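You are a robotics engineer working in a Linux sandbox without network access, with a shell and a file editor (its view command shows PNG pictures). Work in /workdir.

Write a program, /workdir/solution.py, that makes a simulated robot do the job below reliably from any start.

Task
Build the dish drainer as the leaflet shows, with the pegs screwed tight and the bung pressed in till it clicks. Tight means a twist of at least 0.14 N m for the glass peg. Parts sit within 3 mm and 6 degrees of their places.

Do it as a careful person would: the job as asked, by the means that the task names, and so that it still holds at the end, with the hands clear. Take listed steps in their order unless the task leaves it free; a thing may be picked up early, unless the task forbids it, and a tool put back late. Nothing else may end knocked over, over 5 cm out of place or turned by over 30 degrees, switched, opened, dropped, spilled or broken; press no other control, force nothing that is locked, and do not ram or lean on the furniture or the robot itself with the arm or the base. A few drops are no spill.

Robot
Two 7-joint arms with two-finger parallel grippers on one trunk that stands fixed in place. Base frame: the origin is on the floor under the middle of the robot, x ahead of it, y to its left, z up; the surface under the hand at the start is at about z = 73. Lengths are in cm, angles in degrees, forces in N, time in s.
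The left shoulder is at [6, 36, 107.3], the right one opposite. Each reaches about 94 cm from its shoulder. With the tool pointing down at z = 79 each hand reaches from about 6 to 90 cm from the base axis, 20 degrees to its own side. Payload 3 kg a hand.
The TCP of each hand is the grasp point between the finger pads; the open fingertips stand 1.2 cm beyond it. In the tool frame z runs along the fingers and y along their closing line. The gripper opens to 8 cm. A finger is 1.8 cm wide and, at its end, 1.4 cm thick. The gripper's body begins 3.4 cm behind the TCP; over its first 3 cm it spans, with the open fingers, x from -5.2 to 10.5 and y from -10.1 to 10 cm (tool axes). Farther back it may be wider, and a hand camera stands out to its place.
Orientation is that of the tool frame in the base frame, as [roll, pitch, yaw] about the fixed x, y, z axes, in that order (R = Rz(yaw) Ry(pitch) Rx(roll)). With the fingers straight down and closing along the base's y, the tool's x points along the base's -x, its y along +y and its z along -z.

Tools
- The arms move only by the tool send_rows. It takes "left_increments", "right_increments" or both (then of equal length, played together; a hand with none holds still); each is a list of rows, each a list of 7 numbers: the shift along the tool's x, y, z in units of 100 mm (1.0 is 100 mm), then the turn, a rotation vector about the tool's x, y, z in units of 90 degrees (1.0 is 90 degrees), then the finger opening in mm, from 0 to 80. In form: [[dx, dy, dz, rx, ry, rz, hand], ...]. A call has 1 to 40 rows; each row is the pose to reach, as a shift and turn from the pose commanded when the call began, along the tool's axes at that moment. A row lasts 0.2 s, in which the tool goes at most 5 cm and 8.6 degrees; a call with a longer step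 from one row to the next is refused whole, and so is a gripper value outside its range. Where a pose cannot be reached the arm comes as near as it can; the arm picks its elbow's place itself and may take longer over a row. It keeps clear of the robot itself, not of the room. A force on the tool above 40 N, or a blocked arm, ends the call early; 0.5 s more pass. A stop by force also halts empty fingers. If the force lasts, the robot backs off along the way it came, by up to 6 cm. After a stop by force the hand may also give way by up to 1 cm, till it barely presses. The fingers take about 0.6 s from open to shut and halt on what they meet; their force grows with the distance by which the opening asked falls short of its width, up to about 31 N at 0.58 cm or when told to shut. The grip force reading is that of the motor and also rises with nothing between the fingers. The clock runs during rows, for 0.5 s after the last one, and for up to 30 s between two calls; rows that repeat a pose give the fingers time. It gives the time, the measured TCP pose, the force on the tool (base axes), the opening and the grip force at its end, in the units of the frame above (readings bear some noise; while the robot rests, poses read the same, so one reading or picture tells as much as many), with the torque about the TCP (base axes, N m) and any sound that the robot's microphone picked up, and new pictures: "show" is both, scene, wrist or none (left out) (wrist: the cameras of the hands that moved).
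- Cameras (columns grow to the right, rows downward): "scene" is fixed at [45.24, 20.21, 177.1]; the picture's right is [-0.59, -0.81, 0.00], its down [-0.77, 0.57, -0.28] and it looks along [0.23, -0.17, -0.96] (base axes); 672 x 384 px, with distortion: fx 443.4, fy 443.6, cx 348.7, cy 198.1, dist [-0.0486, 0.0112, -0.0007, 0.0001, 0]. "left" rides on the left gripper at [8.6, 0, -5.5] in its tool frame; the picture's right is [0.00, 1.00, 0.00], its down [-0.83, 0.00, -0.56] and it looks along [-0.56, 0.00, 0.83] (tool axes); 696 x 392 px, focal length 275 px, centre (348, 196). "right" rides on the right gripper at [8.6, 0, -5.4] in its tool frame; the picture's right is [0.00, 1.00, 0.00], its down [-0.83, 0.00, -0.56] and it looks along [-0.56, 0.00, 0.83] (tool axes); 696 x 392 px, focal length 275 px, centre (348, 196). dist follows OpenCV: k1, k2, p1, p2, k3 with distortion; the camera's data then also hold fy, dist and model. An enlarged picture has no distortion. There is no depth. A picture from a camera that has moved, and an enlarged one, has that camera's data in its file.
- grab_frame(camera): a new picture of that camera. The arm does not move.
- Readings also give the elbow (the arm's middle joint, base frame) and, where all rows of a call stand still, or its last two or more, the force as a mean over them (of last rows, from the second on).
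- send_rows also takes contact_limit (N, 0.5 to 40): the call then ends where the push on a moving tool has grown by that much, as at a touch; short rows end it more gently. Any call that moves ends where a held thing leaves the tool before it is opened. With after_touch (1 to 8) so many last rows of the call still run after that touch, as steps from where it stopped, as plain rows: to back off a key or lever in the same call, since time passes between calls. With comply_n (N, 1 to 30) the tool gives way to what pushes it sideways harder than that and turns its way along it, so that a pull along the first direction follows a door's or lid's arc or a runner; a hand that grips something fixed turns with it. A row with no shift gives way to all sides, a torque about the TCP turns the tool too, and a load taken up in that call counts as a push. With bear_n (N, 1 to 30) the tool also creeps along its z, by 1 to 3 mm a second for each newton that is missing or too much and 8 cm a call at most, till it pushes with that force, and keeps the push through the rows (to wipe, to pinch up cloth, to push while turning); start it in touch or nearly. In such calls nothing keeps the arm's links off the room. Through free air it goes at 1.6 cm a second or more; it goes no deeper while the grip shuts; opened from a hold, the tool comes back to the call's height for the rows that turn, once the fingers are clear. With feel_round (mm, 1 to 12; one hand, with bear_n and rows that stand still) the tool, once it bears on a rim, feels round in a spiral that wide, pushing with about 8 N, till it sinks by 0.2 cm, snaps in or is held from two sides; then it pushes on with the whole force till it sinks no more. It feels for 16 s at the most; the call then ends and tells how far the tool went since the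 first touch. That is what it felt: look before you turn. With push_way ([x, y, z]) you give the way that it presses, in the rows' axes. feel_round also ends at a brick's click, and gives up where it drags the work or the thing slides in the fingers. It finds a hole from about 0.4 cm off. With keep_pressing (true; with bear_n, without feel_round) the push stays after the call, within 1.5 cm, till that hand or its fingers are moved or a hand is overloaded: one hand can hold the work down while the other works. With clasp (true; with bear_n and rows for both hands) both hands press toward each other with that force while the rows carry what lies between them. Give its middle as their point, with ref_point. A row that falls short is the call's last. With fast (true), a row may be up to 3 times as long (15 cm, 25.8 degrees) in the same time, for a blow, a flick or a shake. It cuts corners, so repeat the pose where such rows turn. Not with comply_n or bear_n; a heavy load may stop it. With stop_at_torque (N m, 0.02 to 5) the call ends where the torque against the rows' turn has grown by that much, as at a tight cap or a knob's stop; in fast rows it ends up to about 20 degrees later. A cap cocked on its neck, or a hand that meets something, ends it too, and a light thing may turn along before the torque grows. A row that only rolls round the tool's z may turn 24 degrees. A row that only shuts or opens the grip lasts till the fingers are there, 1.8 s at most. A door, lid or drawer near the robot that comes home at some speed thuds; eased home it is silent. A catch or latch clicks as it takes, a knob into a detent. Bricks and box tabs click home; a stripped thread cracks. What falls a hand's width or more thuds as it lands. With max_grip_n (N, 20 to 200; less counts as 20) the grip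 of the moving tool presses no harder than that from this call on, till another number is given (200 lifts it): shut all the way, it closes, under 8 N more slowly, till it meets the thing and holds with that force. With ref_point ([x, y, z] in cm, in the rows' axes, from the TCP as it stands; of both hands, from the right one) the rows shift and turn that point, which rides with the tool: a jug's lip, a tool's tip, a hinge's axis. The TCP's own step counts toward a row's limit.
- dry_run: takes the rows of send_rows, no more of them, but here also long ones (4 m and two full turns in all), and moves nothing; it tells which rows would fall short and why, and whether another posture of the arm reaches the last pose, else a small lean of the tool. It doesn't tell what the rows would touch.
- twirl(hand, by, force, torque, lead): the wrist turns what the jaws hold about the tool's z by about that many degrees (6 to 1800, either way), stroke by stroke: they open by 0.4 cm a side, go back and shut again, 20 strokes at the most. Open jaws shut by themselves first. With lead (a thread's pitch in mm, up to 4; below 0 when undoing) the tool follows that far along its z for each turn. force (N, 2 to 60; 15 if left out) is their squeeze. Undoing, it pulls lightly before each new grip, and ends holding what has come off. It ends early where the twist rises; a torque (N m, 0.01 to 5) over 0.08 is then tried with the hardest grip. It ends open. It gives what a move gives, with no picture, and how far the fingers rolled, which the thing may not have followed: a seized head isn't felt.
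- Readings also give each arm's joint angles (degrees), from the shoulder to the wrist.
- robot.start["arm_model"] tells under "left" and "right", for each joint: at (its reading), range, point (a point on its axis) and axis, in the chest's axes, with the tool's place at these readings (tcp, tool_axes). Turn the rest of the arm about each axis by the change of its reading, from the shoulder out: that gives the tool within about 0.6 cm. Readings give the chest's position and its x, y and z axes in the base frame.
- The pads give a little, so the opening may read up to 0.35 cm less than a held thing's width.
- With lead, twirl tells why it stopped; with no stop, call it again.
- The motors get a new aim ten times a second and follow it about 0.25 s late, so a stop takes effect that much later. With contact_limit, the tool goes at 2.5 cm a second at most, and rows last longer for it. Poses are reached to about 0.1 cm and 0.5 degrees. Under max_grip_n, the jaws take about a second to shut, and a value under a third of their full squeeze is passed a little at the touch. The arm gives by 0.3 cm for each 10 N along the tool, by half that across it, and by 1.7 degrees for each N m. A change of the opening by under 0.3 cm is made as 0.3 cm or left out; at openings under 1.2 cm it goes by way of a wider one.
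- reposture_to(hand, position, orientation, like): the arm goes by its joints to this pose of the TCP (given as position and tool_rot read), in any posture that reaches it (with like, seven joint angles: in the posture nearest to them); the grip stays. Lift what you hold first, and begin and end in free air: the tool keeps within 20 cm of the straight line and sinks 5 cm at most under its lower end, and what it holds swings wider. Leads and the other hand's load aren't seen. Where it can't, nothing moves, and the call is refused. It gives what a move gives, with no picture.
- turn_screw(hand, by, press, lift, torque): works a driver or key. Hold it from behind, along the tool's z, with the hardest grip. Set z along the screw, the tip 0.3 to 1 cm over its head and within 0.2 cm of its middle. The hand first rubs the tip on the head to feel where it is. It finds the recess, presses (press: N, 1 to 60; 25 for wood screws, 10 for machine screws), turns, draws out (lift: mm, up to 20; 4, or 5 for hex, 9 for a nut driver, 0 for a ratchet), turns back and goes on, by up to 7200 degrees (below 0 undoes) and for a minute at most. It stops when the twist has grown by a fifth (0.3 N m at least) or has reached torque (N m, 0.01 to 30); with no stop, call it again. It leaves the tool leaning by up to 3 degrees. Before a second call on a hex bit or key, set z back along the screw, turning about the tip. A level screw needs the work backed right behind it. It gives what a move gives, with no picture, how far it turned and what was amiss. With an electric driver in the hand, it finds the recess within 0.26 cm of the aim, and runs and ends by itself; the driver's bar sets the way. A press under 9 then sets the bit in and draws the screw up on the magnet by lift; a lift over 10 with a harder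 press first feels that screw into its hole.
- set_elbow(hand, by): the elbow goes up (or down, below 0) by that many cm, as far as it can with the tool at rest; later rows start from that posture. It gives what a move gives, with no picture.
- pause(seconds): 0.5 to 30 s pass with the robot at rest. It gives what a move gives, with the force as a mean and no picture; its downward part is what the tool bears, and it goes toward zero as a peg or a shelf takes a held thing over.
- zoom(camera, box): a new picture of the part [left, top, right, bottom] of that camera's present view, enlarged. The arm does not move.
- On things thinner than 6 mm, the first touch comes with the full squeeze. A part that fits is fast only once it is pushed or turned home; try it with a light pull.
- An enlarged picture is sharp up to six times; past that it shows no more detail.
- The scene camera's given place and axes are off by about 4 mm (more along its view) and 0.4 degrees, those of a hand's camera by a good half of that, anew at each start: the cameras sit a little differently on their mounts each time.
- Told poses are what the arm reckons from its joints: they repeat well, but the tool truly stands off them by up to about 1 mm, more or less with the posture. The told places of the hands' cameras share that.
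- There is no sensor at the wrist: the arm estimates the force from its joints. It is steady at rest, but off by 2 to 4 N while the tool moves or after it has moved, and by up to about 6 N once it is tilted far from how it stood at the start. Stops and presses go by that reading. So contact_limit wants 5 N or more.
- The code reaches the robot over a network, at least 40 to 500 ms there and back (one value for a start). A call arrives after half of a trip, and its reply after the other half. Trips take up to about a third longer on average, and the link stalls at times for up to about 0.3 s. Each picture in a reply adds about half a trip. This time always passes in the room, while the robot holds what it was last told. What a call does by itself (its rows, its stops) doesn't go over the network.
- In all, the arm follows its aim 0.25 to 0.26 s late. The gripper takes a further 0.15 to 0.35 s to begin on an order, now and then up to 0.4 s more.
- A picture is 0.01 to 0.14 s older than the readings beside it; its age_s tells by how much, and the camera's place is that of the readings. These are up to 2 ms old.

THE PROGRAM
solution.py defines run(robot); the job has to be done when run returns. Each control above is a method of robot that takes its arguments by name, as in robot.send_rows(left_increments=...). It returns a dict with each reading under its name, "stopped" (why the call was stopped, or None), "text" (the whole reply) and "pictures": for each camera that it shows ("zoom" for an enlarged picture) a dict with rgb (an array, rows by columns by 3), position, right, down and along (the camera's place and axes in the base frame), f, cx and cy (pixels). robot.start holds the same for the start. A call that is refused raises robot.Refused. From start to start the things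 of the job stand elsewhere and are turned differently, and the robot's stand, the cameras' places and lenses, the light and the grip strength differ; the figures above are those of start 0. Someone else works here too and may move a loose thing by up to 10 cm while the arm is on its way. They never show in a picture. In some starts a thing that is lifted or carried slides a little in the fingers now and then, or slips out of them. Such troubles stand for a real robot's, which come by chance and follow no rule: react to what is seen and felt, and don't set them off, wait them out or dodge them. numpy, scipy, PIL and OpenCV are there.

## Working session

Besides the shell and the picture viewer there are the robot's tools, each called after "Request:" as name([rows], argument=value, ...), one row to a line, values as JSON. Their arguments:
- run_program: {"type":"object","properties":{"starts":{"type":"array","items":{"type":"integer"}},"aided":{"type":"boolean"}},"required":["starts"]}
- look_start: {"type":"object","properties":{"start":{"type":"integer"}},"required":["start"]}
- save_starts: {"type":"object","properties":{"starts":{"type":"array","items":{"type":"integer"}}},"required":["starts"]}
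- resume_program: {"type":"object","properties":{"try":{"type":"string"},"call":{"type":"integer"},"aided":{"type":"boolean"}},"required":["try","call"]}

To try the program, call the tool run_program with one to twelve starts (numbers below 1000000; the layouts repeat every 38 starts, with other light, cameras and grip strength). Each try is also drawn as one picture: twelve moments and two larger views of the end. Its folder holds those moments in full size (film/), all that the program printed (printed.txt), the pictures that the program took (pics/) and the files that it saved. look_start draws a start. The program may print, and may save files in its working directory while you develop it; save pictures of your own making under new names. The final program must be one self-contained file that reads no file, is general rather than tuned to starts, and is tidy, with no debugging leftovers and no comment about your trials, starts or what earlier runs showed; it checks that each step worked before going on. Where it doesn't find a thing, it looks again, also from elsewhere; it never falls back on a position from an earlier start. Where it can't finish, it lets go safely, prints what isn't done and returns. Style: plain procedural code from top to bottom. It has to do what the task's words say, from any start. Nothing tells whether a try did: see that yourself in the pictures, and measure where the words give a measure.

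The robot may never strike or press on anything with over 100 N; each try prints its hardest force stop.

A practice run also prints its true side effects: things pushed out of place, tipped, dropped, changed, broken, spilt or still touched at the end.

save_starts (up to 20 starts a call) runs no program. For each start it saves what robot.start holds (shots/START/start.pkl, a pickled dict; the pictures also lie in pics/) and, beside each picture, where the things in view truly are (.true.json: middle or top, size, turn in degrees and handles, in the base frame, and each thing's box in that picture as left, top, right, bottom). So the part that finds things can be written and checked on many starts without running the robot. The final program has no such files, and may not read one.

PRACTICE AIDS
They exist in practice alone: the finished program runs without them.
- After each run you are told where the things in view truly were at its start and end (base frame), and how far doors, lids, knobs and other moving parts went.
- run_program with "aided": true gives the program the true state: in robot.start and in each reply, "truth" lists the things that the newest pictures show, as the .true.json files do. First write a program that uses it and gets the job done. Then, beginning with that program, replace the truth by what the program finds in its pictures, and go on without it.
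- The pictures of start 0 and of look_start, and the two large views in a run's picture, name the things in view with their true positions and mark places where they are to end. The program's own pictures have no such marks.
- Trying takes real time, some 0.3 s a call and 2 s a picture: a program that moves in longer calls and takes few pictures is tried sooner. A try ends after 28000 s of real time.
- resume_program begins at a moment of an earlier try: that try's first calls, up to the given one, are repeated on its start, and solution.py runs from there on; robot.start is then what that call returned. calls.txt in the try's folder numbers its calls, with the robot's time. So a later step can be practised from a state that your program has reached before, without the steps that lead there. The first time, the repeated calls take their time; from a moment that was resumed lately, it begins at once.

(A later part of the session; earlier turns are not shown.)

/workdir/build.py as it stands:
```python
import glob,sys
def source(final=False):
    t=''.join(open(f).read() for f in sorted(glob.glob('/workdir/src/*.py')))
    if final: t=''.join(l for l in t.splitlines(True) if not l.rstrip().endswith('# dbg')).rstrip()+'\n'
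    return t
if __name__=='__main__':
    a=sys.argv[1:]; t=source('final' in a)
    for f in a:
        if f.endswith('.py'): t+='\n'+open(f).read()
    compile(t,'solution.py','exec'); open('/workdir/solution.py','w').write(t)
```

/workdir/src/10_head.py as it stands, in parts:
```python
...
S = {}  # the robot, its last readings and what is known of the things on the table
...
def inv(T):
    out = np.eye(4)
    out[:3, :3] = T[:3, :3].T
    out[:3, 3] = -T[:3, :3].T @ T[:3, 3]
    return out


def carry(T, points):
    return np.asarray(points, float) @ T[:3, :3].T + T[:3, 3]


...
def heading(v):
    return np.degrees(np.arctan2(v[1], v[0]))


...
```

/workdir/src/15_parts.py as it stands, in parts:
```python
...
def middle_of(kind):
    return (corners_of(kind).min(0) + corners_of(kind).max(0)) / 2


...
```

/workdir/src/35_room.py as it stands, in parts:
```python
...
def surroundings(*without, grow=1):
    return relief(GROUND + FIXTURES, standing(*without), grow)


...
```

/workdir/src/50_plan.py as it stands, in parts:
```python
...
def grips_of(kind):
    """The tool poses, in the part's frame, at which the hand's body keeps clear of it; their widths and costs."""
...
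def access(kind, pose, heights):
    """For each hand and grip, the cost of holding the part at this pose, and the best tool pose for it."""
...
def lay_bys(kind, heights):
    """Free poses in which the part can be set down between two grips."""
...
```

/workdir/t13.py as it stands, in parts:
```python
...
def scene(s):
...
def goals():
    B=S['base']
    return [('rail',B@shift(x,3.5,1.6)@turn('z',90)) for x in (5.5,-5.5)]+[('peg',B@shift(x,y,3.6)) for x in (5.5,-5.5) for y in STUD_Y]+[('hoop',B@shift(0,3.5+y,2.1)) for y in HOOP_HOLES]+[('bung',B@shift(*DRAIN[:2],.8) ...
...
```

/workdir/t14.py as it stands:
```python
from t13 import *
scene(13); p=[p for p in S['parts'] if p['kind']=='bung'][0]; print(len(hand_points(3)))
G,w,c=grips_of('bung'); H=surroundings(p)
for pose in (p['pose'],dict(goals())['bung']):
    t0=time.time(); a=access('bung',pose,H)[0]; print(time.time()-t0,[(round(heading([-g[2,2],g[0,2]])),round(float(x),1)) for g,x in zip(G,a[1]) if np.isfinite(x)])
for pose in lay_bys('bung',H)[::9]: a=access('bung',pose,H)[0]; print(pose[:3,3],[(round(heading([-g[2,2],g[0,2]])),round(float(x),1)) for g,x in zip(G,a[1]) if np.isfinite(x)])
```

```bash
cd /workdir && cat src/20_vision.py src/40_look.py
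```

```text
# ---------------------------------------------------------------- pictures

# hue of each material against white, as (log red/green, log blue/green), and its spread
HUES = {"wood": (0.32, -0.50, 0.20), "mint": (-0.30, -0.18, 0.10), "green": (-0.42, -0.27, 0.19),
        "orange": (0.78, -0.88, 0.24), "board": (-0.14, 0.10, 0.07), "white": (0.0, 0.0, 0.08)}


def camera_pose(picture):
    T = shift(*picture["position"])
    T[:3, :3] = Rotation.from_matrix(np.c_[picture["right"], picture["down"], picture["along"]]).as_matrix()
    return T


def make_view(hand, picture, width):
    """A picture together with the tool pose and finger opening at which it was taken."""
    return {"hand": hand, "rgb": picture["rgb"].astype(np.float32), "f": picture["f"], "width": width,
            "centre": np.array([picture["cx"], picture["cy"]]) - 0.5,
            "tool": camera_pose(picture) @ inv(S["told_mount"][hand])}


def eye(view):
    return view["tool"] @ S["mount"][view["hand"]]


def project(view, points, camera=None):
    q = carry(inv(eye(view) if camera is None else camera), points)
    return view["centre"] + view["f"] * q[..., :2] / np.maximum(q[..., 2:], 0.5)


def on_level(view, pixels, z):
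    """Where the rays through these pixels meet the level z."""
    camera = eye(view)
    flat = (np.asarray(pixels, float) - view["centre"]) / view["f"]
    rays = np.concatenate([flat, np.ones_like(flat[..., :1])], -1) @ camera[:3, :3].T
    return camera[:3, 3] + rays * (z - camera[2, 3]) / np.minimum(rays[..., 2:], -1e-3)


def white_level(rgb):
    """The colour of the table top, the largest bright area above the fingers."""
    pixels = rgb[:260].reshape(-1, 3).astype(float) + 2
    return np.median(pixels[pixels.sum(1) > np.percentile(pixels.sum(1), 75)], axis=0)


def likeness(hand, rgb, material):
    """How much these colours look like the material, from 0 to 1."""
    c = (rgb + 2) / S["white"][hand]
    level = c[..., 1]
    red, blue = np.log(c[..., 0] / level), np.log(c[..., 2] / level)
    if material == "dark":
        return np.clip((0.45 - c.max(-1)) / 0.15, 0, 1) * np.exp(-(np.hypot(red, blue) / 0.25) ** 4)
    a, b, spread = HUES[material]
    like = np.exp(-0.7 * (np.hypot(red - a, blue - b) / spread) ** 4)
    if material == "white":
        like = like * np.clip((level - 0.3) / 0.15, 0, 1)
    return like


def mask_of(view, material):
    if material not in view:
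        rgb = cv2.GaussianBlur(view["rgb"], (0, 0), 0.8)
        view[material] = likeness(view["hand"], rgb, material)
        if material == "dark":  # a rod is darker than what lies on both sides of it, a shadow is not
            around = cv2.morphologyEx(rgb.sum(2), cv2.MORPH_CLOSE, np.ones((int(view["f"] / 40) * 2 + 1,) * 2))
            view[material] *= np.clip((0.8 - rgb.sum(2) / (around + 1)) / 0.2, 0, 1)
    return view[material]


def hull_of(view, corners):
    pixels = project(view, corners).astype(np.float32)
    order = cv2.convexHull(pixels, returnPoints=False).ravel()
    return pixels[order], order


def paint(view, pieces, grow=0):
    """The pixels that these convex pieces cover."""
    canvas = np.zeros(view["rgb"].shape[:2], np.uint8)
    for corners in pieces:
        if carry(inv(eye(view)), corners)[:, 2].max() > 1:
            cv2.fillConvexPoly(canvas, np.round(hull_of(view, corners)[0] * 4).astype(np.int32), 1, shift=2)
    return cv2.dilate(canvas, np.ones((2 * grow + 1,) * 2, np.uint8)) if grow else canvas


def sample(image, pixels, fill=0):
    pixels = np.asarray(pixels, np.float32)
    out = cv2.remap(image, pixels.reshape(len(pixels), -1, 2), None, cv2.INTER_LINEAR,
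                    borderMode=cv2.BORDER_CONSTANT, borderValue=fill)
    return out.reshape(pixels.shape[:-1] + image.shape[2:])


def finger_pieces(width):
    """Pads, finger ends and finger roots, in the tool's frame."""
    pieces = []
    for side in (-1, 1):
        def slab(y0, y1, z):
            return block((-0.9, 0.9), (side * (width / 2 + y0), side * (width / 2 + y1)), (z,))
        pieces += [np.vstack([slab(0.05, 1.4, 1.2), slab(0.05, 1.4, -0.6)]),
                   np.vstack([slab(0.8, 1.5, -0.6), slab(1.5, 3.0, -3.4)])]
    return pieces


def hidden_mask(view, others=(), grow=4):
    fingers = [carry(view["tool"], piece) for piece in finger_pieces(view["width"])]
    return paint(view, fingers + list(others), grow)


# ---------------------------------------------------------------- fitting shapes to edges

def walk(view, T, starts, ends, inside, gap=7.0):
    """Points about `gap` pixels apart along segments, with their normals away from the pixel `inside`."""
    a, b = project(view, carry(T, starts)), project(view, carry(T, ends))
    length = np.minimum(np.linalg.norm(b - a, axis=1), 3000) + 1e-9
    reached = np.r_[0, np.cumsum(length)]
    at = np.arange(gap / 2, reached[-1], gap)
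    k = np.searchsorted(reached, at) - 1
    share = ((at - reached[k]) / length[k])[:, None]
    depth_a, depth_b = (np.maximum(carry(inv(eye(view)) @ T, p[k])[:, 2:], 0.5) for p in (starts, ends))
    share = share * depth_a / (share * depth_a + (1 - share) * depth_b)
    normals = unit((b - a)[k] @ np.array([[0, 1], [-1, 0]]))
    normals *= np.sign(np.sum(normals * (a[k] - inside), axis=1))[:, None]
    return starts[k] + share * (ends[k] - starts[k]), normals


def outline(view, shape, T, hidden):
    """The shape's visible outline and the rims of its holes: (points, normals, material) in groups."""
    groups = []
    pieces = [carry(T, corners) for corners, _ in shape["pieces"]]
    for i, (corners, material) in enumerate(shape["pieces"]):
        if material is None:
            continue
        hull, order = hull_of(view, pieces[i])
        points, normals = walk(view, T, corners[order], corners[np.roll(order, -1)], hull.mean(0))
        if len(points):
            covered = paint(view, pieces[:i] + pieces[i + 1:])
            keep = sample(covered, project(view, carry(T, points)) + 2.5 * normals) == 0
            groups.append((points[keep], normals[keep], material))
    for rim, facing, material in shape.get("rims", ()):
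        if unit(eye(view)[:3, 3] - carry(T, rim.mean(0))) @ T[:3, :3] @ facing > 0.3:
            middle = project(view, carry(T, rim.mean(0)))
            groups.append(walk(view, T, rim, np.roll(rim, -1, 0), middle, 4.0) + (material,))
    visible = []
    for points, normals, material in groups:
        if len(points):
            world = carry(T, points)
            pixels = project(view, world)
            keep = (sample(hidden, pixels, 1) == 0) & (carry(inv(eye(view)), world)[:, 2] > 2)
            keep &= np.all((pixels > 5) & (pixels < np.array(hidden.shape[::-1]) - 6), axis=1)
            if keep.any():
                visible.append((points[keep], normals[keep], material))
    return visible


def find_edges(view, pixels, normals, material, reach):
    """Offsets along the normals to the edge that has the material on its inner side; nan where there is none."""
    steps = np.arange(-reach - 3, reach + 3.01, 0.5)
    across = normals @ np.array([[0, 1], [-1, 0]])
    grid = (pixels[:, None, None] + steps[:, None, None] * normals[:, None, None]
            + np.array([-1.5, 0, 1.5])[:, None] * across[:, None, None])
    colours = sample(view["rgb"], np.clip(grid, 0, np.array(view["rgb"].shape[1::-1]) - 1)).mean(2)
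    inner, outer = colours[:, :-12], colours[:, 12:]
    rise = np.sum((colours[:, 8:-4] - colours[:, 4:-8]) * unit(outer - inner), -1)
    brighter = np.log((outer.sum(-1) + 9) / (inner.sum(-1) + 9))
    if material == "hole":
        gate = np.clip(brighter / 0.15, 0, 1)
    elif material == "dark":
        gate = np.clip(brighter / 0.15, 0, 1) * likeness(view["hand"], inner, "dark")
    elif material == "white":
        gate = np.clip(-brighter / 0.15, 0, 1) * likeness(view["hand"], inner, "white")
    elif material == "crease":
        gate = 1.0
    elif material == "pale":
        gate = likeness(view["hand"], inner, "white")
    else:
        gate = likeness(view["hand"], inner, material) * (1 - 0.8 * likeness(view["hand"], outer, material))
    strength = rise * gate / S["white"][view["hand"]][1]
    rows = np.arange(len(pixels))
    best = np.argmax(strength * np.exp(-0.5 * (steps[6:-6] / reach) ** 2), axis=1)
    found = strength[rows, best] > 0.03
    for _ in range(3):
        best = np.clip(best, 1, rise.shape[1] - 2)
        best = best - 1 + np.argmax([rise[rows, best - 1], rise[rows, best], rise[rows, best + 1]], axis=0)
    found &= (best > 0) & (best < rise.shape[1] - 1)
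    best = np.clip(best, 1, rise.shape[1] - 2)
    low, peak, high = rise[rows, best - 1], rise[rows, best], rise[rows, best + 1]
    vertex = np.clip(0.5 * (high - low) / np.maximum(2 * peak - low - high, 1e-6), -1, 1)
    return np.where(found, steps[6:-6][best] + 0.5 * vertex, np.nan)


def match(view, groups, T, reach):
    """Pairs outline points with edges: (points, normals, the edges' places along the normals)."""
    points, normals, places = [np.zeros((0, 3))], [np.zeros((0, 2))], [np.zeros(0)]
    for p, n, material in groups:
        pixels = project(view, carry(T, p))
        points.append(p)
        normals.append(n)
        places.append(np.sum(pixels * n, 1) + find_edges(view, pixels, n, material, reach))
    return np.vstack(points), np.vstack(normals), np.concatenate(places)


def misses(view, pairs, T, camera=None):
    points, normals, places = pairs
    return np.sum(project(view, carry(T, points), camera) * normals, 1) - places


def solve(errors, x, spread, scale):
    """Robust least squares on pixel errors, with x drawn toward zero by its spread."""
    for _ in range(3):
        r = errors(x)
        seen = np.isfinite(r)
        J = np.stack([(errors(x + 1e-3 * e) - r)[seen] / 1e-3 for e in np.eye(len(x))], 1)
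        weights = 1 / (1 + (r[seen] / scale) ** 2) ** 2
        x = x - np.linalg.solve(J.T * weights @ J + np.diag(spread ** -2.0),
                                J.T @ (weights * r[seen]) + x / spread ** 2)
    return x


def fit(shape, T, views, spread, play=0.5, pivot=None, others=()):
    """Moves the pose T, by about `play` at most, till the shape's edges lie on those in the views.

    `spread` is how far it may shift along and turn about the axes of `pivot`. Returns the pose and the
    share of the outline that found its edge."""
    pivot = shift(*T[:3, 3]) if pivot is None else pivot
    spread = np.maximum(spread, 1e-4)
    hidden = [hidden_mask(view, others) for view in views]

    def posed(x):
        return pivot @ nudge(x) @ inv(pivot) @ T

    def errors(x):
        return np.concatenate([misses(view, p, posed(x)) for view, p in zip(views, pairs)])

    x = np.zeros(6)
    scale = np.mean([view["f"] / np.linalg.norm(eye(view)[:3, 3] - pivot[:3, 3]) for view in views])
    for share in (1.0, 1.0, 0.5, 0.25, 0.0, 0.0):
        reach = round(max(3, max(share * play, 0.08) * scale))
        pairs = [match(view, outline(view, shape, posed(x), mask), posed(x), reach)
                 for view, mask in zip(views, hidden)]
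        x = solve(errors, x, spread, 0.5 * reach)
    last = errors(x)
    for view, p in zip(views, pairs): draw(view, p, posed(x))  # dbg
    return posed(x), np.sum(np.abs(last) < max(1.2, 0.05 * scale)) / max(len(last), 15)




# ---------------------------------------------------------------- looking

def snap(hand, box=(0, 0, 696, 392)):
    picture = S["robot"].zoom(camera=hand, box=[int(round(b)) for b in box])["pictures"]["zoom"]
    view = make_view(hand, picture, float(reading(hand, "width")))
    keep(view)  # dbg
    return view


def look(hand, points, most=4.0):
    """A picture that is enlarged, by `most` at the most, to show these points."""
    size = np.array([696, 392])
    whole = {"hand": hand, "tool": tool(hand), "f": S["focal"][hand], "centre": size / 2}
    pixels = np.clip(project(whole, points), 0, size)
    low, high = pixels.min(0), pixels.max(0)
    half = size / 2 * np.clip(np.max((high - low + 30) / size), 1 / most, 1)
    middle = np.clip((low + high) / 2, half, size - half)
    return snap(hand, np.r_[middle - half, middle + half])


def viewpoint(hand, target, distance, yaw=0, lean=0):
    """The tool pose at which the camera has the target in the middle of its picture."""
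    T = facing((0, 0, 0), yaw, lean)
    return shift(*(target - carry(T @ S["mount"][hand], (0, 0, distance)))) @ T


def find_base(view):
    """A first guess at the base's pose: the white oblong that the blue-grey board surrounds."""
    board = cv2.morphologyEx((mask_of(view, "board") > 0.5).astype(np.uint8), cv2.MORPH_OPEN, np.ones((3, 3)))
    white = ((mask_of(view, "white") > 0.5) & (board == 0)).astype(np.uint8)
    white = cv2.morphologyEx(cv2.morphologyEx(white, cv2.MORPH_CLOSE, np.ones((3, 3))), cv2.MORPH_OPEN, np.ones((9, 9)))
    for contour in cv2.findContours(white, cv2.RETR_LIST, cv2.CHAIN_APPROX_SIMPLE)[0]:
        flat = on_level(view, contour[:, 0], S["base"][2, 3] + 1.2)[:, :2].astype(np.float32)
        centre, size, yaw = cv2.minAreaRect(flat)
        if abs(min(size) - 19) < 3.5 and abs(max(size) - 32) < 4.5:
            yaw = (yaw + 90 * (size[0] > size[1]) + 90) % 180 - 90
            guess = shift(*centre, S["base"][2, 3]) @ turn("z", yaw)
            T, quality = fit(BASE, guess, [view], [2, 2, 1, 0.3, 0.3, 3], 1.5)
            if quality > 0.5:
                return shift(*T[:3, 3]) @ turn("z", heading(T[:3, 0]))
    return None


def pad_edges(view, reach):
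    """Pairs the edges of the black finger pads, whose places are known, with those in the view."""
    groups = []
    for side in (-1, 1):
        def at(x, y, z):
            return np.array([[x, side * (view["width"] / 2 + y), z]])
        for start, end, inside in ((at(0.865, 0.94, -0.3), at(0.865, 0.94, 0.7), at(0.865, 0.5, 0)),
                                   (at(-0.7, 0.8, -0.577), at(0.7, 0.8, -0.577), at(0, 0.5, -0.577)),
                                   (at(0.865, 0.35, 0.964), at(0.865, 0.85, 0.964), at(0.865, 0.5, 0)),
                                   (at(-0.852, 0.35, -0.556), at(-0.852, 0.75, -0.556), at(0, 0.5, -0.577))):
            points, normals = walk(view, view["tool"], start, end, project(view, carry(view["tool"], inside[0])), 5)
            pixels = project(view, carry(view["tool"], points))
            keep = np.all((pixels > 5) & (pixels < np.array(view["rgb"].shape[1::-1]) - 6), axis=1)
            if keep.any():
                groups.append((points[keep], normals[keep], "dark"))
    return match(view, groups, view["tool"], reach)


def calibrate(hand, base_views, pad_views):
    """Finds where the hand's camera truly sits, and the base's pose, from the base's outline and the pads."""
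    told, guess = S["told_mount"][hand], S["base"]
    spread = np.r_[[0.5] * 3, [0.4] * 3, 1, 1, 0.5, 0.03, 0.03, 2, [0.04] * 6 * len(base_views)]
    x = np.zeros(len(spread))

    def base_in(k, x):
        wobble = base_views[k]["tool"] @ nudge(x[12 + 6 * k:18 + 6 * k]) @ inv(base_views[k]["tool"])
        return wobble @ guess @ nudge(x[6:12])

    def errors(x):
        mount = told @ nudge(x[:6])
        return np.concatenate(
            [misses(v, p, base_in(k, x), v["tool"] @ mount) for k, (v, p) in enumerate(zip(base_views, on_base))]
            + [0.5 * misses(v, p, v["tool"], v["tool"] @ mount) for v, p in zip(pad_views, on_pads)])

    for reach, pad_reach in ((16, 0), (10, 0), (6, 0), (4, 0), (4, 20), (4, 20), (3, 10), (3, 10), (3, 5), (3, 4)):
        S["mount"][hand] = told @ nudge(x[:6])
        on_base = [match(v, outline(v, BASE, base_in(k, x), hidden_mask(v)), base_in(k, x), reach)
                   for k, v in enumerate(base_views)]
        on_pads = [pad_edges(v, pad_reach) for v in pad_views if pad_reach]
        x = solve(errors, x, spread, 0.4 * max(reach, pad_reach / 2))
    S["mount"][hand] = told @ nudge(x[:6])
    note("calibrated", hand, x[:6], "base", as_six(guess @ nudge(x[6:12])), np.mean(np.abs(errors(x)) < 1))  # dbg
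    return guess @ nudge(x[6:12]), np.mean(np.abs(errors(x)) < 1)


def learn_camera(hand):
    side = side_of(hand)
    base_views, pad_views = [], []
    for yaw, lean, offset, distance in ((25, 8, 8, 25), (0, 0, 4, 27), (-35, -5, 6, 27)):
        target = carry(S["base"], (0, side * offset, BOSS_TOP))
        bring_in(hand, viewpoint(hand, target, distance, side * yaw, lean), 8.0)
        base_views.append(snap(hand, (80, 45, 616, 347)))
        if yaw == 0:
            pad_views += [snap(hand, (150, 235, 330, 345)), snap(hand, (366, 235, 546, 345))]
    grip(hand, 4.0)
    pad_views.append(snap(hand, (218, 220, 478, 366)))
    return calibrate(hand, base_views, pad_views)


def wake(robot):
    """Takes in the start's readings."""
    S.update(robot=robot, reply=robot.start, aim={}, opening={}, shoulder={}, told_mount={},
             mount={}, white={}, focal={}, held={}, parts=[], grips={})
    chest = np.array(robot.start["chest axes"]).T
    for hand in HANDS:
        picture = robot.start["pictures"][hand]
        S["aim"][hand], S["opening"][hand] = tool(hand), 8.0
        S["shoulder"][hand] = robot.start["chest position"] + chest @ robot.start["arm_model"][hand]["point"][0]
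        S["mount"][hand] = S["told_mount"][hand] = inv(tool(hand)) @ camera_pose(picture)
        S["white"][hand], S["focal"][hand] = white_level(picture["rgb"]), picture["f"]
```

```bash
cd /workdir && cat src/45_find.py; cat t10.py
```

```text
# ---------------------------------------------------------------- finding the parts

def specks(kind, count=70):
    """Points spread through the part, many of them near its ends, and the material of each."""
    chance = np.random.default_rng(0)
    pieces = KIT[kind]["pieces"]
    sizes = np.array([np.linalg.norm(np.ptp(corners, axis=0)) for corners, _ in pieces])
    groups = {}
    for (corners, material), size in zip(pieces, sizes):
        n = int(round(count * size / sizes.sum()))
        a, b = corners[chance.integers(len(corners), size=(2, n))]
        points = a + chance.beta(0.4, 0.4, (n, 1)) * (b - a)
        points += (corners.mean(0) - points) * np.minimum(0.2 / np.ptp(corners, axis=0), 0.5)
        groups.setdefault(material, []).append(points - middle_of(kind))
    return [(np.vstack(points), material) for material, points in groups.items()]


def evidence(view, material, others):
    """For each pixel, from -1 to 1, whether it speaks against or for the material; nan where it can't tell."""
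    if material == "pale":
        like = mask_of(view, "white") * paint(view, [carry(S["base"], BOARD * (0.97, 0.99, 0))])
        like *= 1 - paint(view, [carry(S["base"], BASE["pieces"][0][0])], 2)
        against = 1 - mask_of(view, "white")
    else:
        like = mask_of(view, material)
        against = 0.15 + 0.85 * np.maximum(mask_of(view, "board"), mask_of(view, "white"))
    like = np.clip(1.5 * like, 0, 1)
    image = (like - against * (1 - like)) * (1 - paint(view, others, 1))
    return np.where(hidden_mask(view) > 0, np.nan, image).astype(np.float32)


def poses_of(kind, rest, x):
    """Poses from rows of: the middle's place, a lean about x and y, a yaw."""
    T = np.tile(np.eye(4), (len(x), 1, 1))
    lean = Rotation.from_rotvec(x[:, 3:6] * (1, 1, 0), degrees=True)
    T[:, :3, :3] = (lean * Rotation.from_rotvec(x[:, 3:6] * (0, 0, 1), degrees=True)).as_matrix() @ rest[:3, :3]
    T[:, :3, 3] = x[:, :3]
    return T


def agreement(groups, T, views, images):
    """How well the pictures bear out each of the poses T, from -1 to 1; each material has to show."""
    shares = []
    for points, material in groups:
        world = points @ T[:, :3, :3].transpose(0, 2, 1) + T[:, None, :3, 3]
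        values = np.hstack([sample(image[material], np.clip(project(view, world), -9, 999), np.nan)
                            for view, image in zip(views, images)])
        seen = np.isfinite(values).sum(1)
        weight = np.maximum(seen + 0.15 * (values.shape[1] - seen), len(points) * min(len(views), 1.5))
        shares.append(np.nansum(values, 1) / weight)
    return (np.mean(shares, 0) + np.min(shares, 0)) / 2


def search(kind, views, others=(), near=None):
    """Poses, best first, at which the part's colours fill the places where the views would show it."""
    chance = np.random.default_rng(len(others))
    groups = specks(kind)
    images = [{m: evidence(view, m, others) for m in {m for _, m in groups}} for view in views]
    widened = [{m: cv2.dilate(np.nan_to_num(e), np.ones((5, 5))) + 0 * e for m, e in image.items()} for image in images]
    ground = relief(GROUND, grow=0)
    found = []
    for rest in KIT[kind]["rests"]:
        height = carry(resting(kind, rest, 0, 0, 0), middle_of(kind))[2]

        def merit(x, maps):
            gap = x[:, 2] - height - level_at(ground, x)
            return (agreement(groups, poses_of(kind, rest, x), views, maps)
                    - 0.004 * np.hypot(x[:, 3], x[:, 4]) - 0.04 * np.abs(gap) - np.maximum(-gap - 1, 0))

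        guesses = [np.zeros((0, 6))]
        for (view, image), (points, material) in itertools.product(zip(views, images), groups):
            pixels = np.argwhere(np.nan_to_num(image[material]) > 0.6)[:, ::-1]
            if len(pixels) > 5:
                x = np.zeros((10000, 6))
                x[:, 5] = chance.uniform(-180, 180, len(x))
                x[::3, 5] = heading(S["base"][:3, 0]) + 90 * np.round(x[::3, 5] / 90)
                arm = np.einsum("nij,nj->ni", poses_of(kind, rest, x)[:, :3, :3], chance.choice(points, len(x)))
                pixels = chance.choice(pixels, len(x))
                for _ in range(2):
                    x[:, :3] = on_level(view, pixels, (level_at(ground, x) + height + arm[:, 2])[:, None]) - arm
                guesses.append(x)
        x = np.vstack(guesses)
        local = carry(inv(S["base"]), x[:, :3])
        keep = (np.abs(local[:, 1]) < TABLE[:, 1].max()) & ((local[:, 0] < 19) | (np.abs(local[:, 1]) > 22))
        x = x[keep if near is None else keep & (np.linalg.norm(x[:, :2] - near[:2], axis=1) < near[2])]
        if len(x):
            x = chance.permutation(x)[:8000]
            x = x[np.argsort(-merit(x, widened))[:24]]
            for scale in 0.8 ** np.arange(12):
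                steps = chance.normal(size=(len(x), 24, 6)) * scale * np.array([0.6, 0.6, 0.3, 3, 3, 8])
                steps *= chance.random(steps.shape) < 0.6
                steps[:, 0] = 0
                tried = x[:, None] + steps
                values = merit(tried.reshape(-1, 6), images).reshape(len(x), -1)
                x = tried[np.arange(len(x)), values.argmax(1)]
            poses = poses_of(kind, rest, x) @ shift(*-middle_of(kind))
            chosen = []
            for i in np.argsort(-values.max(1)):
                if len(chosen) < 3 and all(apart(kind, poses[i], poses[j]) > 0.8 for j in chosen):
                    chosen.append(i)
            found += [(values[i].max(), poses[i]) for i in chosen]
    return sorted(found, key=lambda pair: -pair[0])


def twins_of(kind):
    return np.array([turn("z", 360 * k / KIT[kind]["twins"]) for k in range(KIT[kind]["twins"])])


def apart(kind, A, B):
    """How far, at the most, a point of the part lies from its like, between two poses."""
    corners = corners_of(kind)
    if KIT[kind]["twins"] > 2:
        corners = corners * (0, 0, 1)
    return min(np.linalg.norm(carry(A, corners) - carry(B @ twin, corners), axis=1).max()
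               for twin in twins_of(kind)[:2])


def levelled(kind, pose):
    """The nearest pose, with the same middle, in which the part would rest on a level top."""
    up = pose[2, :3]
    if KIT[kind]["twins"] > 2 and abs(up[2]) < 0.7:
        up = unit(up * (1, 1, 0))
    else:
        up = np.sign(up) * (np.abs(up) == np.abs(up).max())
    up, middle = pose[:3, :3] @ up, carry(pose, middle_of(kind))
    return shift(*middle) @ turn(unit(np.cross(up, UP)), angle(up, UP)) @ shift(*-middle) @ pose


def refit(kind, pose, views, play=0.6, others=()):
    """Fits a part that stands or lies somewhere: level, unless a tilt suits the views clearly better."""
    pivot = shift(*carry(pose, middle_of(kind)))
    level = levelled(kind, pose)
    gap = headroom(relief(GROUND, grow=0), carry(level, corners_of(kind)))
    down = abs(gap) < 0.4 and (kind, round(level[2, 2])) != ("hoop", 1)
    level, quality = fit(KIT[kind], raised(level, -gap * down), views, (1, 1, 0.2 * (not down), 0, 0, 10), play, pivot,
                         others)
    if quality < 0.9:
        tilted, better = fit(KIT[kind], pose, views, (1, 1, 0.3, 6, 6, 10), play, pivot, others)
        if better > quality + 0.1:
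            return tilted, better
    return level, quality


def marks_seen(kind, pose, views):
    """From -1 to 1, whether the holes that this pose would show are there."""
    shape = {"pieces": [], "rims": KIT[kind].get("rims", ())}
    found = np.concatenate([np.abs(misses(v, match(v, outline(v, shape, pose, hidden_mask(v)), pose, 3), pose)) < 1.5
                            for v in views])
    return (2 * found.sum() - len(found)) / max(len(found), 30 * len(views))


def find(kind, views, known=(), near=None):
    """The pose of one more part of this kind in the views, or None."""
    others = [piece for part in known for piece in pieces_of(part)]
    colours = {material for _, material in KIT[kind]["pieces"]}
    alike = [piece for part in known if KIT[part["kind"]]["pieces"][0][1] in colours for piece in pieces_of(part)]
    guesses = search(kind, views, alike, near)
    best, merit = None, 0.7
    ground = relief(GROUND, grow=0)
    for value, guess in guesses:
        if value > max(0.25, guesses[0][0] - 0.2):
            pose, quality = refit(kind, guess, views, 0.6, others if kind != "hoop" else ())
            gap = headroom(ground, carry(pose, corners_of(kind)))
            total = value + quality + 0.5 * marks_seen(kind, pose, views) - 0.3 * min(abs(gap), 1)
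            note("   guess", kind, "%.2f %.2f %.2f" % (value, quality, total), carry(pose, middle_of(kind)), pose[:3, 2]) if S.get("verbose") else 0  # dbg
            clash = any(np.linalg.norm(centre_of(part) - carry(pose, middle_of(kind))) < 1 for part in known)
            if total > merit and quality > 0.35 and not clash:
                best, merit = pose, total
    note("find", kind, "%.2f" % merit, *((carry(best, middle_of(kind)), best[:3, 2], "yaw %.1f" % heading(best[:3, 0])) if best is not None else ()))  # dbg
    return best


def look_around(target, distance, span, hand=None):
    """Views of a place, `span` to each side, from up to three directions."""
    hand = hand or min(HANDS, key=lambda h: np.linalg.norm(target - S["shoulder"][h]))
    heights, views = surroundings(grow=4), []
    for yaws in ((-80, -55, -30), (0,), (80, 55, 30)):
        for yaw, lean, farther in itertools.product(yaws, (0, 15, 30), (0, 7)):
            T = viewpoint(hand, target, distance + farther, yaw, lean)
            if strain(hand, T) < 3 and room(hand, T[None], hand_points(8), heights)[0] > 1.5:
                bring_in(hand, T, 8.0)
                views.append(look(hand, target + block((-span, span), (-span, span), (0,))))
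                break
    return views


def survey(hand, place):
    """Looks over a part of the table and notes the parts whose places aren't known."""
    target = carry(S["base"], place)
    views = look_around(target, 38, 30, hand)
    for kind in KIT:
        for part in S["parts"]:
            if views and part["kind"] == kind and part["pose"] is None:
                part["pose"] = find(kind, views, standing(), (target[0], target[1], 30))
                if part["pose"] is None:
                    break
                part["seen"] = centre_of(part)


def inspect(part):
    """Looks closely, from several sides, where the part was last seen. Returns whether it is there."""
    part["pose"], target = None, part["seen"]
    size = np.linalg.norm(np.ptp(corners_of(part["kind"]), axis=0)) / 2
    views = look_around(target, 20 + size / 2, size + 3)
    if views:
        part["pose"] = find(part["kind"], views, standing(), (target[0], target[1], size + 4))
    if part["pose"] is not None:
        part["seen"], part["inspected"] = centre_of(part), True
    return part["pose"] is not None


def locate(part):
    """Looks for a part, first round its last place and then all over the table."""
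    places = [(x, y, 0) for x in (0, -24) for y in (-30, 0, 30)] + [(20, -40, 0), (20, 40, 0)]
    if part["seen"] is not None:
        last = carry(inv(S["base"]), part["seen"]) * (1, 1, 0)
        places = [last] + sorted(places, key=lambda place: np.linalg.norm(place - last))
    for place in places:
        part["pose"] = None
        survey(None, place)
        if part["pose"] is not None and inspect(part):
            return True
    return False
import build,glob,json,pickle,mont,geo,sys,time
exec(build.source())
class R: pass
def load(run,s):
    r=R(); r.start=pickle.load(open(f'shots/{s}/start.pkl','rb')); wake(r); S['logfile']='-'
    S.update(pickle.load(open(f'runs/{run}_start{s}/state.pkl','rb')))
    S['base']=shift(*S['base'][:3,3])@turn('z',heading(S['base'][:3,0]))
    f=sorted(glob.glob(f'runs/{run}_start{s}/pics/*zoom.png'))
    return [make_view('right' if i<11 else 'left',geo.load(x),8.) for i,x in enumerate(f)]
def truth(s):
    T={}
    for c in ('scene','left','right'):
        d=json.load(open(f'shots/{s}/pics/000_{c}.true.json'))
        for t in d['things']: T[(t['name'],tuple(t['centre']))]=t
    return list(T.values())
if __name__=='__main__':
  for s in map(int,sys.argv[1:]):
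    V=load('007',s); tr=truth(s); S['logfile']='/dev/null'; t0=time.time(); out=[]
    for kinds,views in ((('rail','peg','bung'),V[7:9]),(('bung',),V[9:11]),(('holder','hoop','divider'),V[17:19])):
        known=[]
        for kind in kinds:
            for k in range(KIT[kind]['count']):
                T=find(kind,views,known)
                if T is None: out.append(kind+' MISSING'); continue
                p={'kind':kind,'pose':T}; known.append(p); c=centre_of(p)
                t=min((t for t in tr if kind in t['name']),key=lambda t:np.linalg.norm(c-t['centre']))
                e=c-t['centre']; tl=angle(UP,T[:3,2])
                bad=np.abs(e).max()>.35 or abs(tl-t['tilt'])>4
                out.append((kind+' %s t%.0f/%d'%(e,tl,t['tilt'])) if bad else '%s %.2f'%(kind[:2],np.linalg.norm(e[:2])))
    print(s,'%.0fs'%(time.time()-t0),'; '.join(out))
```

View /workdir/start0/pics/000_scene.png

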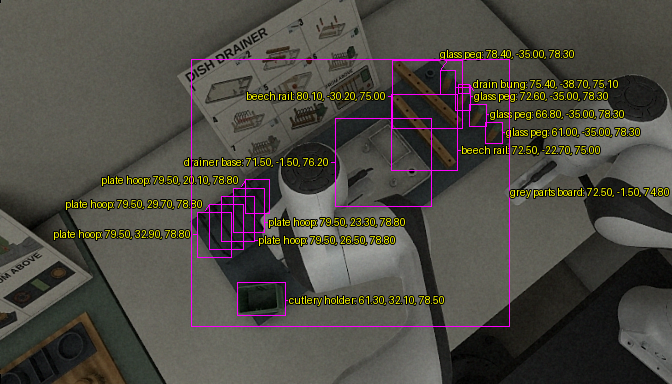

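```bash
cd /workdir && time python3 t14.py; ls v | head -50; ls runs
```

```text
1563
0.16222810745239258 [(-172, 1.3), (-172, 0.3), (-172, 1.1), (-172, 0.3), (-172, 0.6), (-165, 1.5), (-165, 2.1), (-165, 1.2), (-165, 2.0), (-158, 2.5), (-158, 2.1), (-150, 3.4), (150, 2.6), (158, 2.4), (158, 2.0), (165, 1.6), (165, 2.3), (165, 2.1), (165, 1.4), (172, 2.0), (172, 1.0), (172, 1.8), (172, 1.3), (172, 0.9), (180, 0.9), (180, 0.0), (180, 1.0), (180, 0.9), (180, 0.1), (180, 0.0)]
0.426558256149292 [(-45, 4.2), (-45, 3.5), (-45, 3.5), (-45, 3.5), (-37, 3.2), (-37, 2.8), (-37, 3.1), (-37, 4.3), (-37, 2.7), (-30, 2.6), (-30, 1.5), (-30, 2.8), (-30, 2.3), (-30, 0.8), (-22, 1.6), (-22, 0.8), (-22, 1.3), (-22, 1.7), (-22, 0.8), (-22, 0.6), (-15, 1.7), (-15, 0.7), (-15, 0.6), (-15, 1.9), (-15, 0.5), (-15, 0.7), (-7, 0.8), (-7, 0.3), (-7, 0.3), (-7, 0.8), (0, 0.9), (0, 0.1), (0, 0.1), (0, 1.2), (8, 1.7), (8, 1.8), (8, 1.7), (8, 2.2), (15, 2.9), (15, 1.9), (15, 2.5), (15, 2.2), (15, 2.9), (23, 3.1), (23, 2.5), (23, 2.8), (23, 2.4), (23, 3.5), (30, 3.8), (30, 3.4), (30, 3.5), (30, 2.7), (30, 4.2)]
[46.5 -8.5 73. ] [(-52, 5.1), (-52, 4.6), (-52, 4.0), (-52, 4.1), (-52, 5.1), (-52, 4.1), (-45, 3.0), (-45, 2.3), (-45, 1.8), (-45, 1.8), (-45, 2.7), (-45, 1.8), (-37, 2.4), (-37, 1.7), (-37, 1.3), (-37, 2.5), (-37, 1.3), (-37, 1.8), (-37, 1.3), (-30, 1.9), (-30, 1.1), (-30, 0.9), (-30, 1.8), (-30, 0.9), (-30, 1.0), (-30, 0.9), (-22, 1.4), (-22, 0.5), (-22, 0.5), (-22, 1.0), (-22, 0.5), (-22, 0.5), (-22, 0.5), (-15, 0.9), (-15, 0.3), (-15, 0.3), (-15, 0.4), (-15, 0.3), (-15, 0.3), (-15, 0.3), (-7, 1.0), (-7, 0.6), (-7, 0.6), (-7, 0.6), (-7, 0.7), (-7, 0.5), (-7, 0.6), (0, 2.2), (0, 2.1), (0, 2.1), (0, 2.1), (0, 2.2), (0, 2.0), (0, 2.2), (8, 2.2), (8, 1.8), (8, 1.8), (8, 1.9), (8, 1.8), (8, 1.8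), (8, 1.7), (15, 2.2), (15, 1.6), (15, 1.6), (15, 1.6), (15, 1.6), (15, 1.6), (15, 1.6), (23, 4.1), (23, 3.1), (23, 2.1), (23, 2.6), (23, 2.8), (23, 1.9), (23, 2.1), (30, 5.0), (30, 4.2), (30, 4.0), (30, 4.0), (30, 4.8), (30, 4.0), (30, 4.1), (38, 5.0), (38, 4.3)]
[46.5 -0.5 73. ] [(-52, 4.7), (-52, 4.2), (-52, 3.6), (-52, 3.7), (-52, 4.7), (-52, 3.6), (-45, 3.1), (-45, 2.5), (-45, 2.0), (-45, 2.0), (-45, 3.2), (-45, 2.0), (-37, 2.6), (-37, 1.8), (-37, 1.5), (-37, 2.7), (-37, 1.5), (-37, 1.9), (-37, 1.4), (-30, 1.8), (-30, 1.1), (-30, 0.9), (-30, 1.7), (-30, 0.9), (-30, 1.0), (-30, 0.9), (-22, 1.3), (-22, 0.5), (-22, 0.5), (-22, 1.0), (-22, 0.5), (-22, 0.5), (-22, 0.5), (-15, 0.9), (-15, 0.3), (-15, 0.3), (-15, 0.3), (-15, 0.3), (-15, 0.3), (-15, 0.3), (-7, 0.4), (-7, 0.1), (-7, 0.1), (-7, 0.1), (-7, 0.1), (-7, 0.1), (-7, 0.1), (0, 1.4), (0, 1.3), (0, 1.3), (0, 1.2), (0, 1.4), (0, 1.2), (0, 1.3), (8, 1.6), (8, 1.3), (8, 1.3), (8, 1.3), (8, 1.3), (8, 1.3), (8, 1.3), (15, 2.2), (15, 1.6), (15, 1.6), (15, 1.6), (15, 1.7), (15, 1.6), (15, 1.6), (23, 3.4), (23, 2.6), (23, 2.2), (23, 2.6), (23, 2.8), (23, 2.0), (23, 2.2), (30, 4.4), (30, 3.6), (30, 3.4), (30, 3.3), (30, 4.3), (30, 3.3), (30, 3.5), (38, 5.0), (38, 5.0), (38, 4.3)]
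[46.5  7.5 73. ] [(-52, 4.3), (-52, 3.7), (-52, 3.2), (-52, 3.2), (-52, 4.4), (-52, 3.2), (-45, 3.5), (-45, 2.8), (-45, 2.3), (-45, 2.3), (-45, 3.2), (-45, 2.3), (-37, 2.6), (-37, 1.9), (-37, 1.5), (-37, 2.7), (-37, 1.5), (-37, 2.0), (-37, 1.4), (-30, 1.8), (-30, 1.0), (-30, 0.8), (-30, 1.7), (-30, 0.8), (-30, 0.9), (-30, 0.8), (-22, 1.3), (-22, 0.5), (-22, 0.5), (-22, 1.0), (-22, 0.5), (-22, 0.5), (-22, 0.5), (-15, 0.8), (-15, 0.2), (-15, 0.2), (-15, 0.3), (-15, 0.2), (-15, 0.2), (-15, 0.2), (-7, 0.4), (-7, 0.1), (-7, 0.1), (-7, 0.1), (-7, 0.1), (-7, 0.1), (-7, 0.1), (0, 0.5), (0, 0.5), (0, 0.5), (0, 0.4), (0, 0.6), (0, 0.4), (0, 0.5), (8, 1.6), (8, 1.2), (8, 1.2), (8, 1.2), (8, 1.2), (8, 1.2), (8, 1.2), (15, 2.1), (15, 1.5), (15, 1.5), (15, 1.5), (15, 1.6), (15, 1.5), (15, 1.5), (23, 3.2), (23, 2.4), (23, 2.0), (23, 2.4), (23, 2.8), (23, 1.8), (23, 2.1), (30, 3.5), (30, 2.8), (30, 2.6), (30, 2.6), (30, 3.4), (30, 2.7), (30, 2.6), (38, 4.7), (38, 4.7), (38, 4.0)]
[46.5 15.5 73. ] [(-52, 4.7), (-52, 4.1), (-52, 3.6), (-52, 3.6), (-52, 4.7), (-52, 3.6), (-45, 4.1), (-45, 3.5), (-45, 3.0), (-45, 3.0), (-45, 3.8), (-45, 3.0), (-37, 3.2), (-37, 2.4), (-37, 2.1), (-37, 3.2), (-37, 2.1), (-37, 2.5), (-37, 2.1), (-30, 2.2), (-30, 1.5), (-30, 1.4), (-30, 2.2), (-30, 1.2), (-30, 1.4), (-30, 1.2), (-22, 1.4), (-22, 0.5), (-22, 0.5), (-22, 1.0), (-22, 0.5), (-22, 0.5), (-22, 0.5), (-15, 0.9), (-15, 0.3), (-15, 0.3), (-15, 0.4), (-15, 0.3), (-15, 0.3), (-15, 0.3), (-7, 0.5), (-7, 0.1), (-7, 0.1), (-7, 0.1), (-7, 0.1), (-7, 0.1), (-7, 0.1), (0, 0.0), (0, 0.0), (0, 0.0), (0, 0.0), (0, 0.0), (0, 0.0), (0, 0.0), (8, 1.2), (8, 0.9), (8, 0.9), (8, 0.9), (8, 0.9), (8, 0.9), (8, 0.9), (15, 2.1), (15, 1.5), (15, 1.5), (15, 1.5), (15, 1.5), (15, 1.5), (15, 1.4), (23, 2.9), (23, 2.1), (23, 1.9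), (23, 2.1), (23, 2.6), (23, 1.7), (23, 2.0), (30, 4.0), (30, 3.2), (30, 2.9), (30, 2.9), (30, 3.9), (30, 2.9), (30, 3.1), (38, 4.4), (38, 4.4), (38, 3.6)]
[39.5 -4.5 73. ] [(-52, 3.5), (-52, 2.9), (-52, 2.4), (-52, 2.4), (-52, 3.4), (-52, 2.4), (-45, 2.9), (-45, 2.2), (-45, 1.8), (-45, 1.8), (-45, 2.6), (-45, 1.8), (-37, 2.3), (-37, 1.6), (-37, 1.2), (-37, 2.4), (-37, 1.2), (-37, 1.7), (-37, 1.2), (-30, 1.8), (-30, 1.0), (-30, 0.8), (-30, 1.7), (-30, 0.8), (-30, 0.9), (-30, 0.8), (-22, 1.3), (-22, 0.5), (-22, 0.5), (-22, 1.0), (-22, 0.5), (-22, 0.5), (-22, 0.5), (-15, 0.8), (-15, 0.2), (-15, 0.2), (-15, 0.3), (-15, 0.2), (-15, 0.2), (-15, 0.2), (-7, 1.3), (-7, 1.0), (-7, 0.9), (-7, 0.9), (-7, 1.0), (-7, 0.9), (-7, 1.0), (0, 2.5), (0, 3.5), (8, 2.6), (8, 2.2), (8, 2.2), (8, 2.3), (8, 2.2), (8, 2.2), (8, 2.1), (15, 2.3), (15, 1.7), (15, 1.7), (15, 1.7), (15, 1.8), (15, 1.7), (15, 1.7), (23, 2.9), (23, 2.1), (23, 2.1), (23, 2.1), (23, 2.6), (23, 2.1), (23, 2.1), (30, 3.5), (30, 2.7), (30, 2.5), (30, 2.5), (30, 3.4), (30, 2.5), (30, 2.6), (38, 3.9), (38, 3.9), (38, 3.2)]
[39.5 11.5 73. ] [(-52, 4.2), (-52, 3.6), (-52, 3.1), (-52, 3.1), (-52, 4.2), (-52, 3.1), (-45, 3.0), (-45, 2.4), (-45, 2.0), (-45, 1.9), (-45, 2.9), (-45, 1.9), (-37, 2.4), (-37, 1.7), (-37, 1.3), (-37, 2.5), (-37, 1.3), (-37, 1.8), (-37, 1.3), (-30, 1.9), (-30, 1.1), (-30, 0.9), (-30, 1.8), (-30, 0.9), (-30, 1.0), (-30, 0.9), (-22, 1.4), (-22, 0.5), (-22, 0.5), (-22, 1.0), (-22, 0.5), (-22, 0.5), (-22, 0.5), (-15, 0.9), (-15, 0.3), (-15, 0.3), (-15, 0.4), (-15, 0.3), (-15, 0.3), (-15, 0.3), (-7, 0.4), (-7, 0.1), (-7, 0.1), (-7, 0.1), (-7, 0.1), (-7, 0.1), (-7, 0.1), (0, 0.8), (0, 0.7), (0, 0.7), (0, 0.7), (0, 0.8), (0, 0.6), (0, 0.7), (8, 1.6), (8, 1.3), (8, 1.2), (8, 1.3), (8, 1.2), (8, 1.3), (8, 1.2),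 (15, 2.2), (15, 1.5), (15, 1.5), (15, 1.6), (15, 1.6), (15, 1.6), (15, 1.5), (23, 2.7), (23, 1.9), (23, 1.9), (23, 1.9), (23, 2.4), (23, 1.9), (23, 1.9), (30, 3.3), (30, 2.5), (30, 2.3), (30, 2.3), (30, 3.2), (30, 2.3), (30, 2.4), (38, 3.6), (38, 3.6), (38, 2.9)]
[54.5  0.5 74. ] [(-60, 6.5), (-60, 7.2), (-60, 5.9), (-52, 5.9), (-52, 6.1), (-45, 5.1), (-45, 4.5), (-45, 4.0), (-45, 4.0), (-45, 4.8), (-45, 4.0), (-37, 4.3), (-37, 3.1), (-37, 3.2), (-37, 4.4), (-37, 2.3), (-37, 3.7), (-37, 2.0), (-30, 2.5), (-30, 1.7), (-30, 1.5), (-30, 2.4), (-30, 1.5), (-30, 2.2), (-30, 1.5), (-22, 2.0), (-22, 1.1), (-22, 0.9), (-22, 1.6), (-22, 0.9), (-22, 1.1), (-22, 0.9), (-15, 1.3), (-15, 0.5), (-15, 0.5), (-15, 0.9), (-15, 0.6), (-15, 0.8), (-15, 0.5), (-7, 0.6), (-7, 0.3), (-7, 0.3), (-7, 0.5), (-7, 0.1), (-7, 0.5), (-7, 0.1), (0, 0.4), (0, 0.3), (0, 0.3), (0, 0.3), (0, 0.3), (0, 0.2), (0, 0.3), (8, 1.6), (8, 1.2), (8, 1.2), (8, 1.2), (8, 1.2), (8, 1.2), (8, 1.2), (15, 2.2), (15, 1.5), (15, 1.5), (15, 1.5), (15, 1.7), (15, 1.5), (15, 1.6), (23, 2.8), (23, 2.0), (23, 1.9), (23, 1.8), (23, 2.5), (23, 1.8), (23, 2.0), (30, 3.4), (30, 2.6), (30, 2.4), (30, 2.4), (30, 3.3), (30, 2.4), (30, 3.1)]
a.png
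b.png
cor003.npy
mounts.pkl
002_start0
003_start0
004_start0
005_start0
006_start0
006_start13
006_start16
006_start3
006_start4
006_start6
006_start7
006_start8
007_start0
007_start10
007_start12
007_start13
007_start15
007_start18
007_start19
007_start2
007_start3
007_start5
007_start6
007_start8
real	0m3.625s
user	0m2.819s
sys	0m0.250s
```

```bash
cd /workdir && cat > t14.py <<'E'
from t13 import *
s=int(sys.argv[1]); scene(s); p=[p for p in S['parts'] if p['kind']=='bung'][0]
for kind,goal in goals()[:11]:
    q=[q for q in S['parts'] if q['kind']==kind and not q.get('done')][0]; q['pose']=goal; q['done']=1
G,w,c=grips_of('bung'); H=surroundings(p)
sl=np.array([round(heading([-g[2,2],g[0,2]])) for g in G])
def show(pose):
    a=access('bung',pose,H)[0]; o=[]
    for h in range(2):
        v=sorted(set(sl[np.isfinite(a[h])])); runs=[]
        for x in v:
            if runs and x-runs[-1][1]<9: runs[-1][1]=x
            else: runs.append([x,x])
        o.append(' '.join('%d..%d'%tuple(r) for r in runs))
    print(carry(inv(S['base'])@pose,middle_of('bung')),pose[:3,2],'L',o[0],'R',o[1])
show(p['pose']); show(dict(goals())['bung'])
L=lay_bys('bung',H)
for pose in L[9:18]+L[-9:]: show(pose)
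E
python3 t14.py 13
```

```text
[ 15.1 -41.8   0.1] [-0.  0. -1.] L  R -172..-150 135..180
[ -5.8 -12.2   1.9] [0. 0. 1.] L -60..0 15..15 R -45..0 15..38
[-20.   -4.    0.1] [0. 0. 1.] L -52..38 R -52..38
[-20.   -4.    0.2] [1. 0. 0.] L -120..-112 -98..-75 60..98 112..112 R -120..-112 -98..-75 60..98 112..112
[-20.   -4.    0.2] [0.71 0.71 0.  ] L -142..-67 60..90 R -90..-67 60..90
[-20.   -4.    0.2] [0. 1. 0.] L -142..-60 60..75 R -120..-105 38..120
[-20.   -4.    0.2] [-0.71  0.71  0.  ] L -128..-90 90..120 R -128..-90 38..120
[-20.   -4.    0.2] [-1.  0.  0.] L -120..-82 -67..-67 60..68 83..105 R -120..-82 -67..-67 60..68 83..105
[-20.   -4.    0.2] [-0.71 -0.71  0.  ] L -128..-90 38..120 R -128..-90 90..120
[-20.   -4.    0.2] [-0. -1.  0.] L -120..-105 38..120 R -142..-60 60..75
[-20.   -4.    0.2] [ 0.71 -0.71  0.  ] L -90..-67 53..90 R -142..-67 53..90
[-12.   -3.    1.1] [0. 0. 1.] L -60..-22 0..30 R -60..-22 0..30
[-12.   -3.    1.2] [1. 0. 0.] L -120..-112 90..120 R -128..-112 90..120
[-12.   -3.    1.2] [0.71 0.71 0.  ] L  R 
[-12.   -3.    1.2] [0. 1. 0.] L  R 
[-12.   -3.    1.2] [-0.71  0.71  0.  ] L  R 75..75
[-12.   -3.    1.2] [-1.  0.  0.] L -90..-60 60..68 R -90..-60 53..68
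[-12.   -3.    1.2] [-0.71 -0.71  0.  ] L  R 
[-12.   -3.    1.2] [-0. -1.  0.] L  R 
[-12.   -3.    1.2] [ 0.71 -0.71  0.  ] L  R 
```

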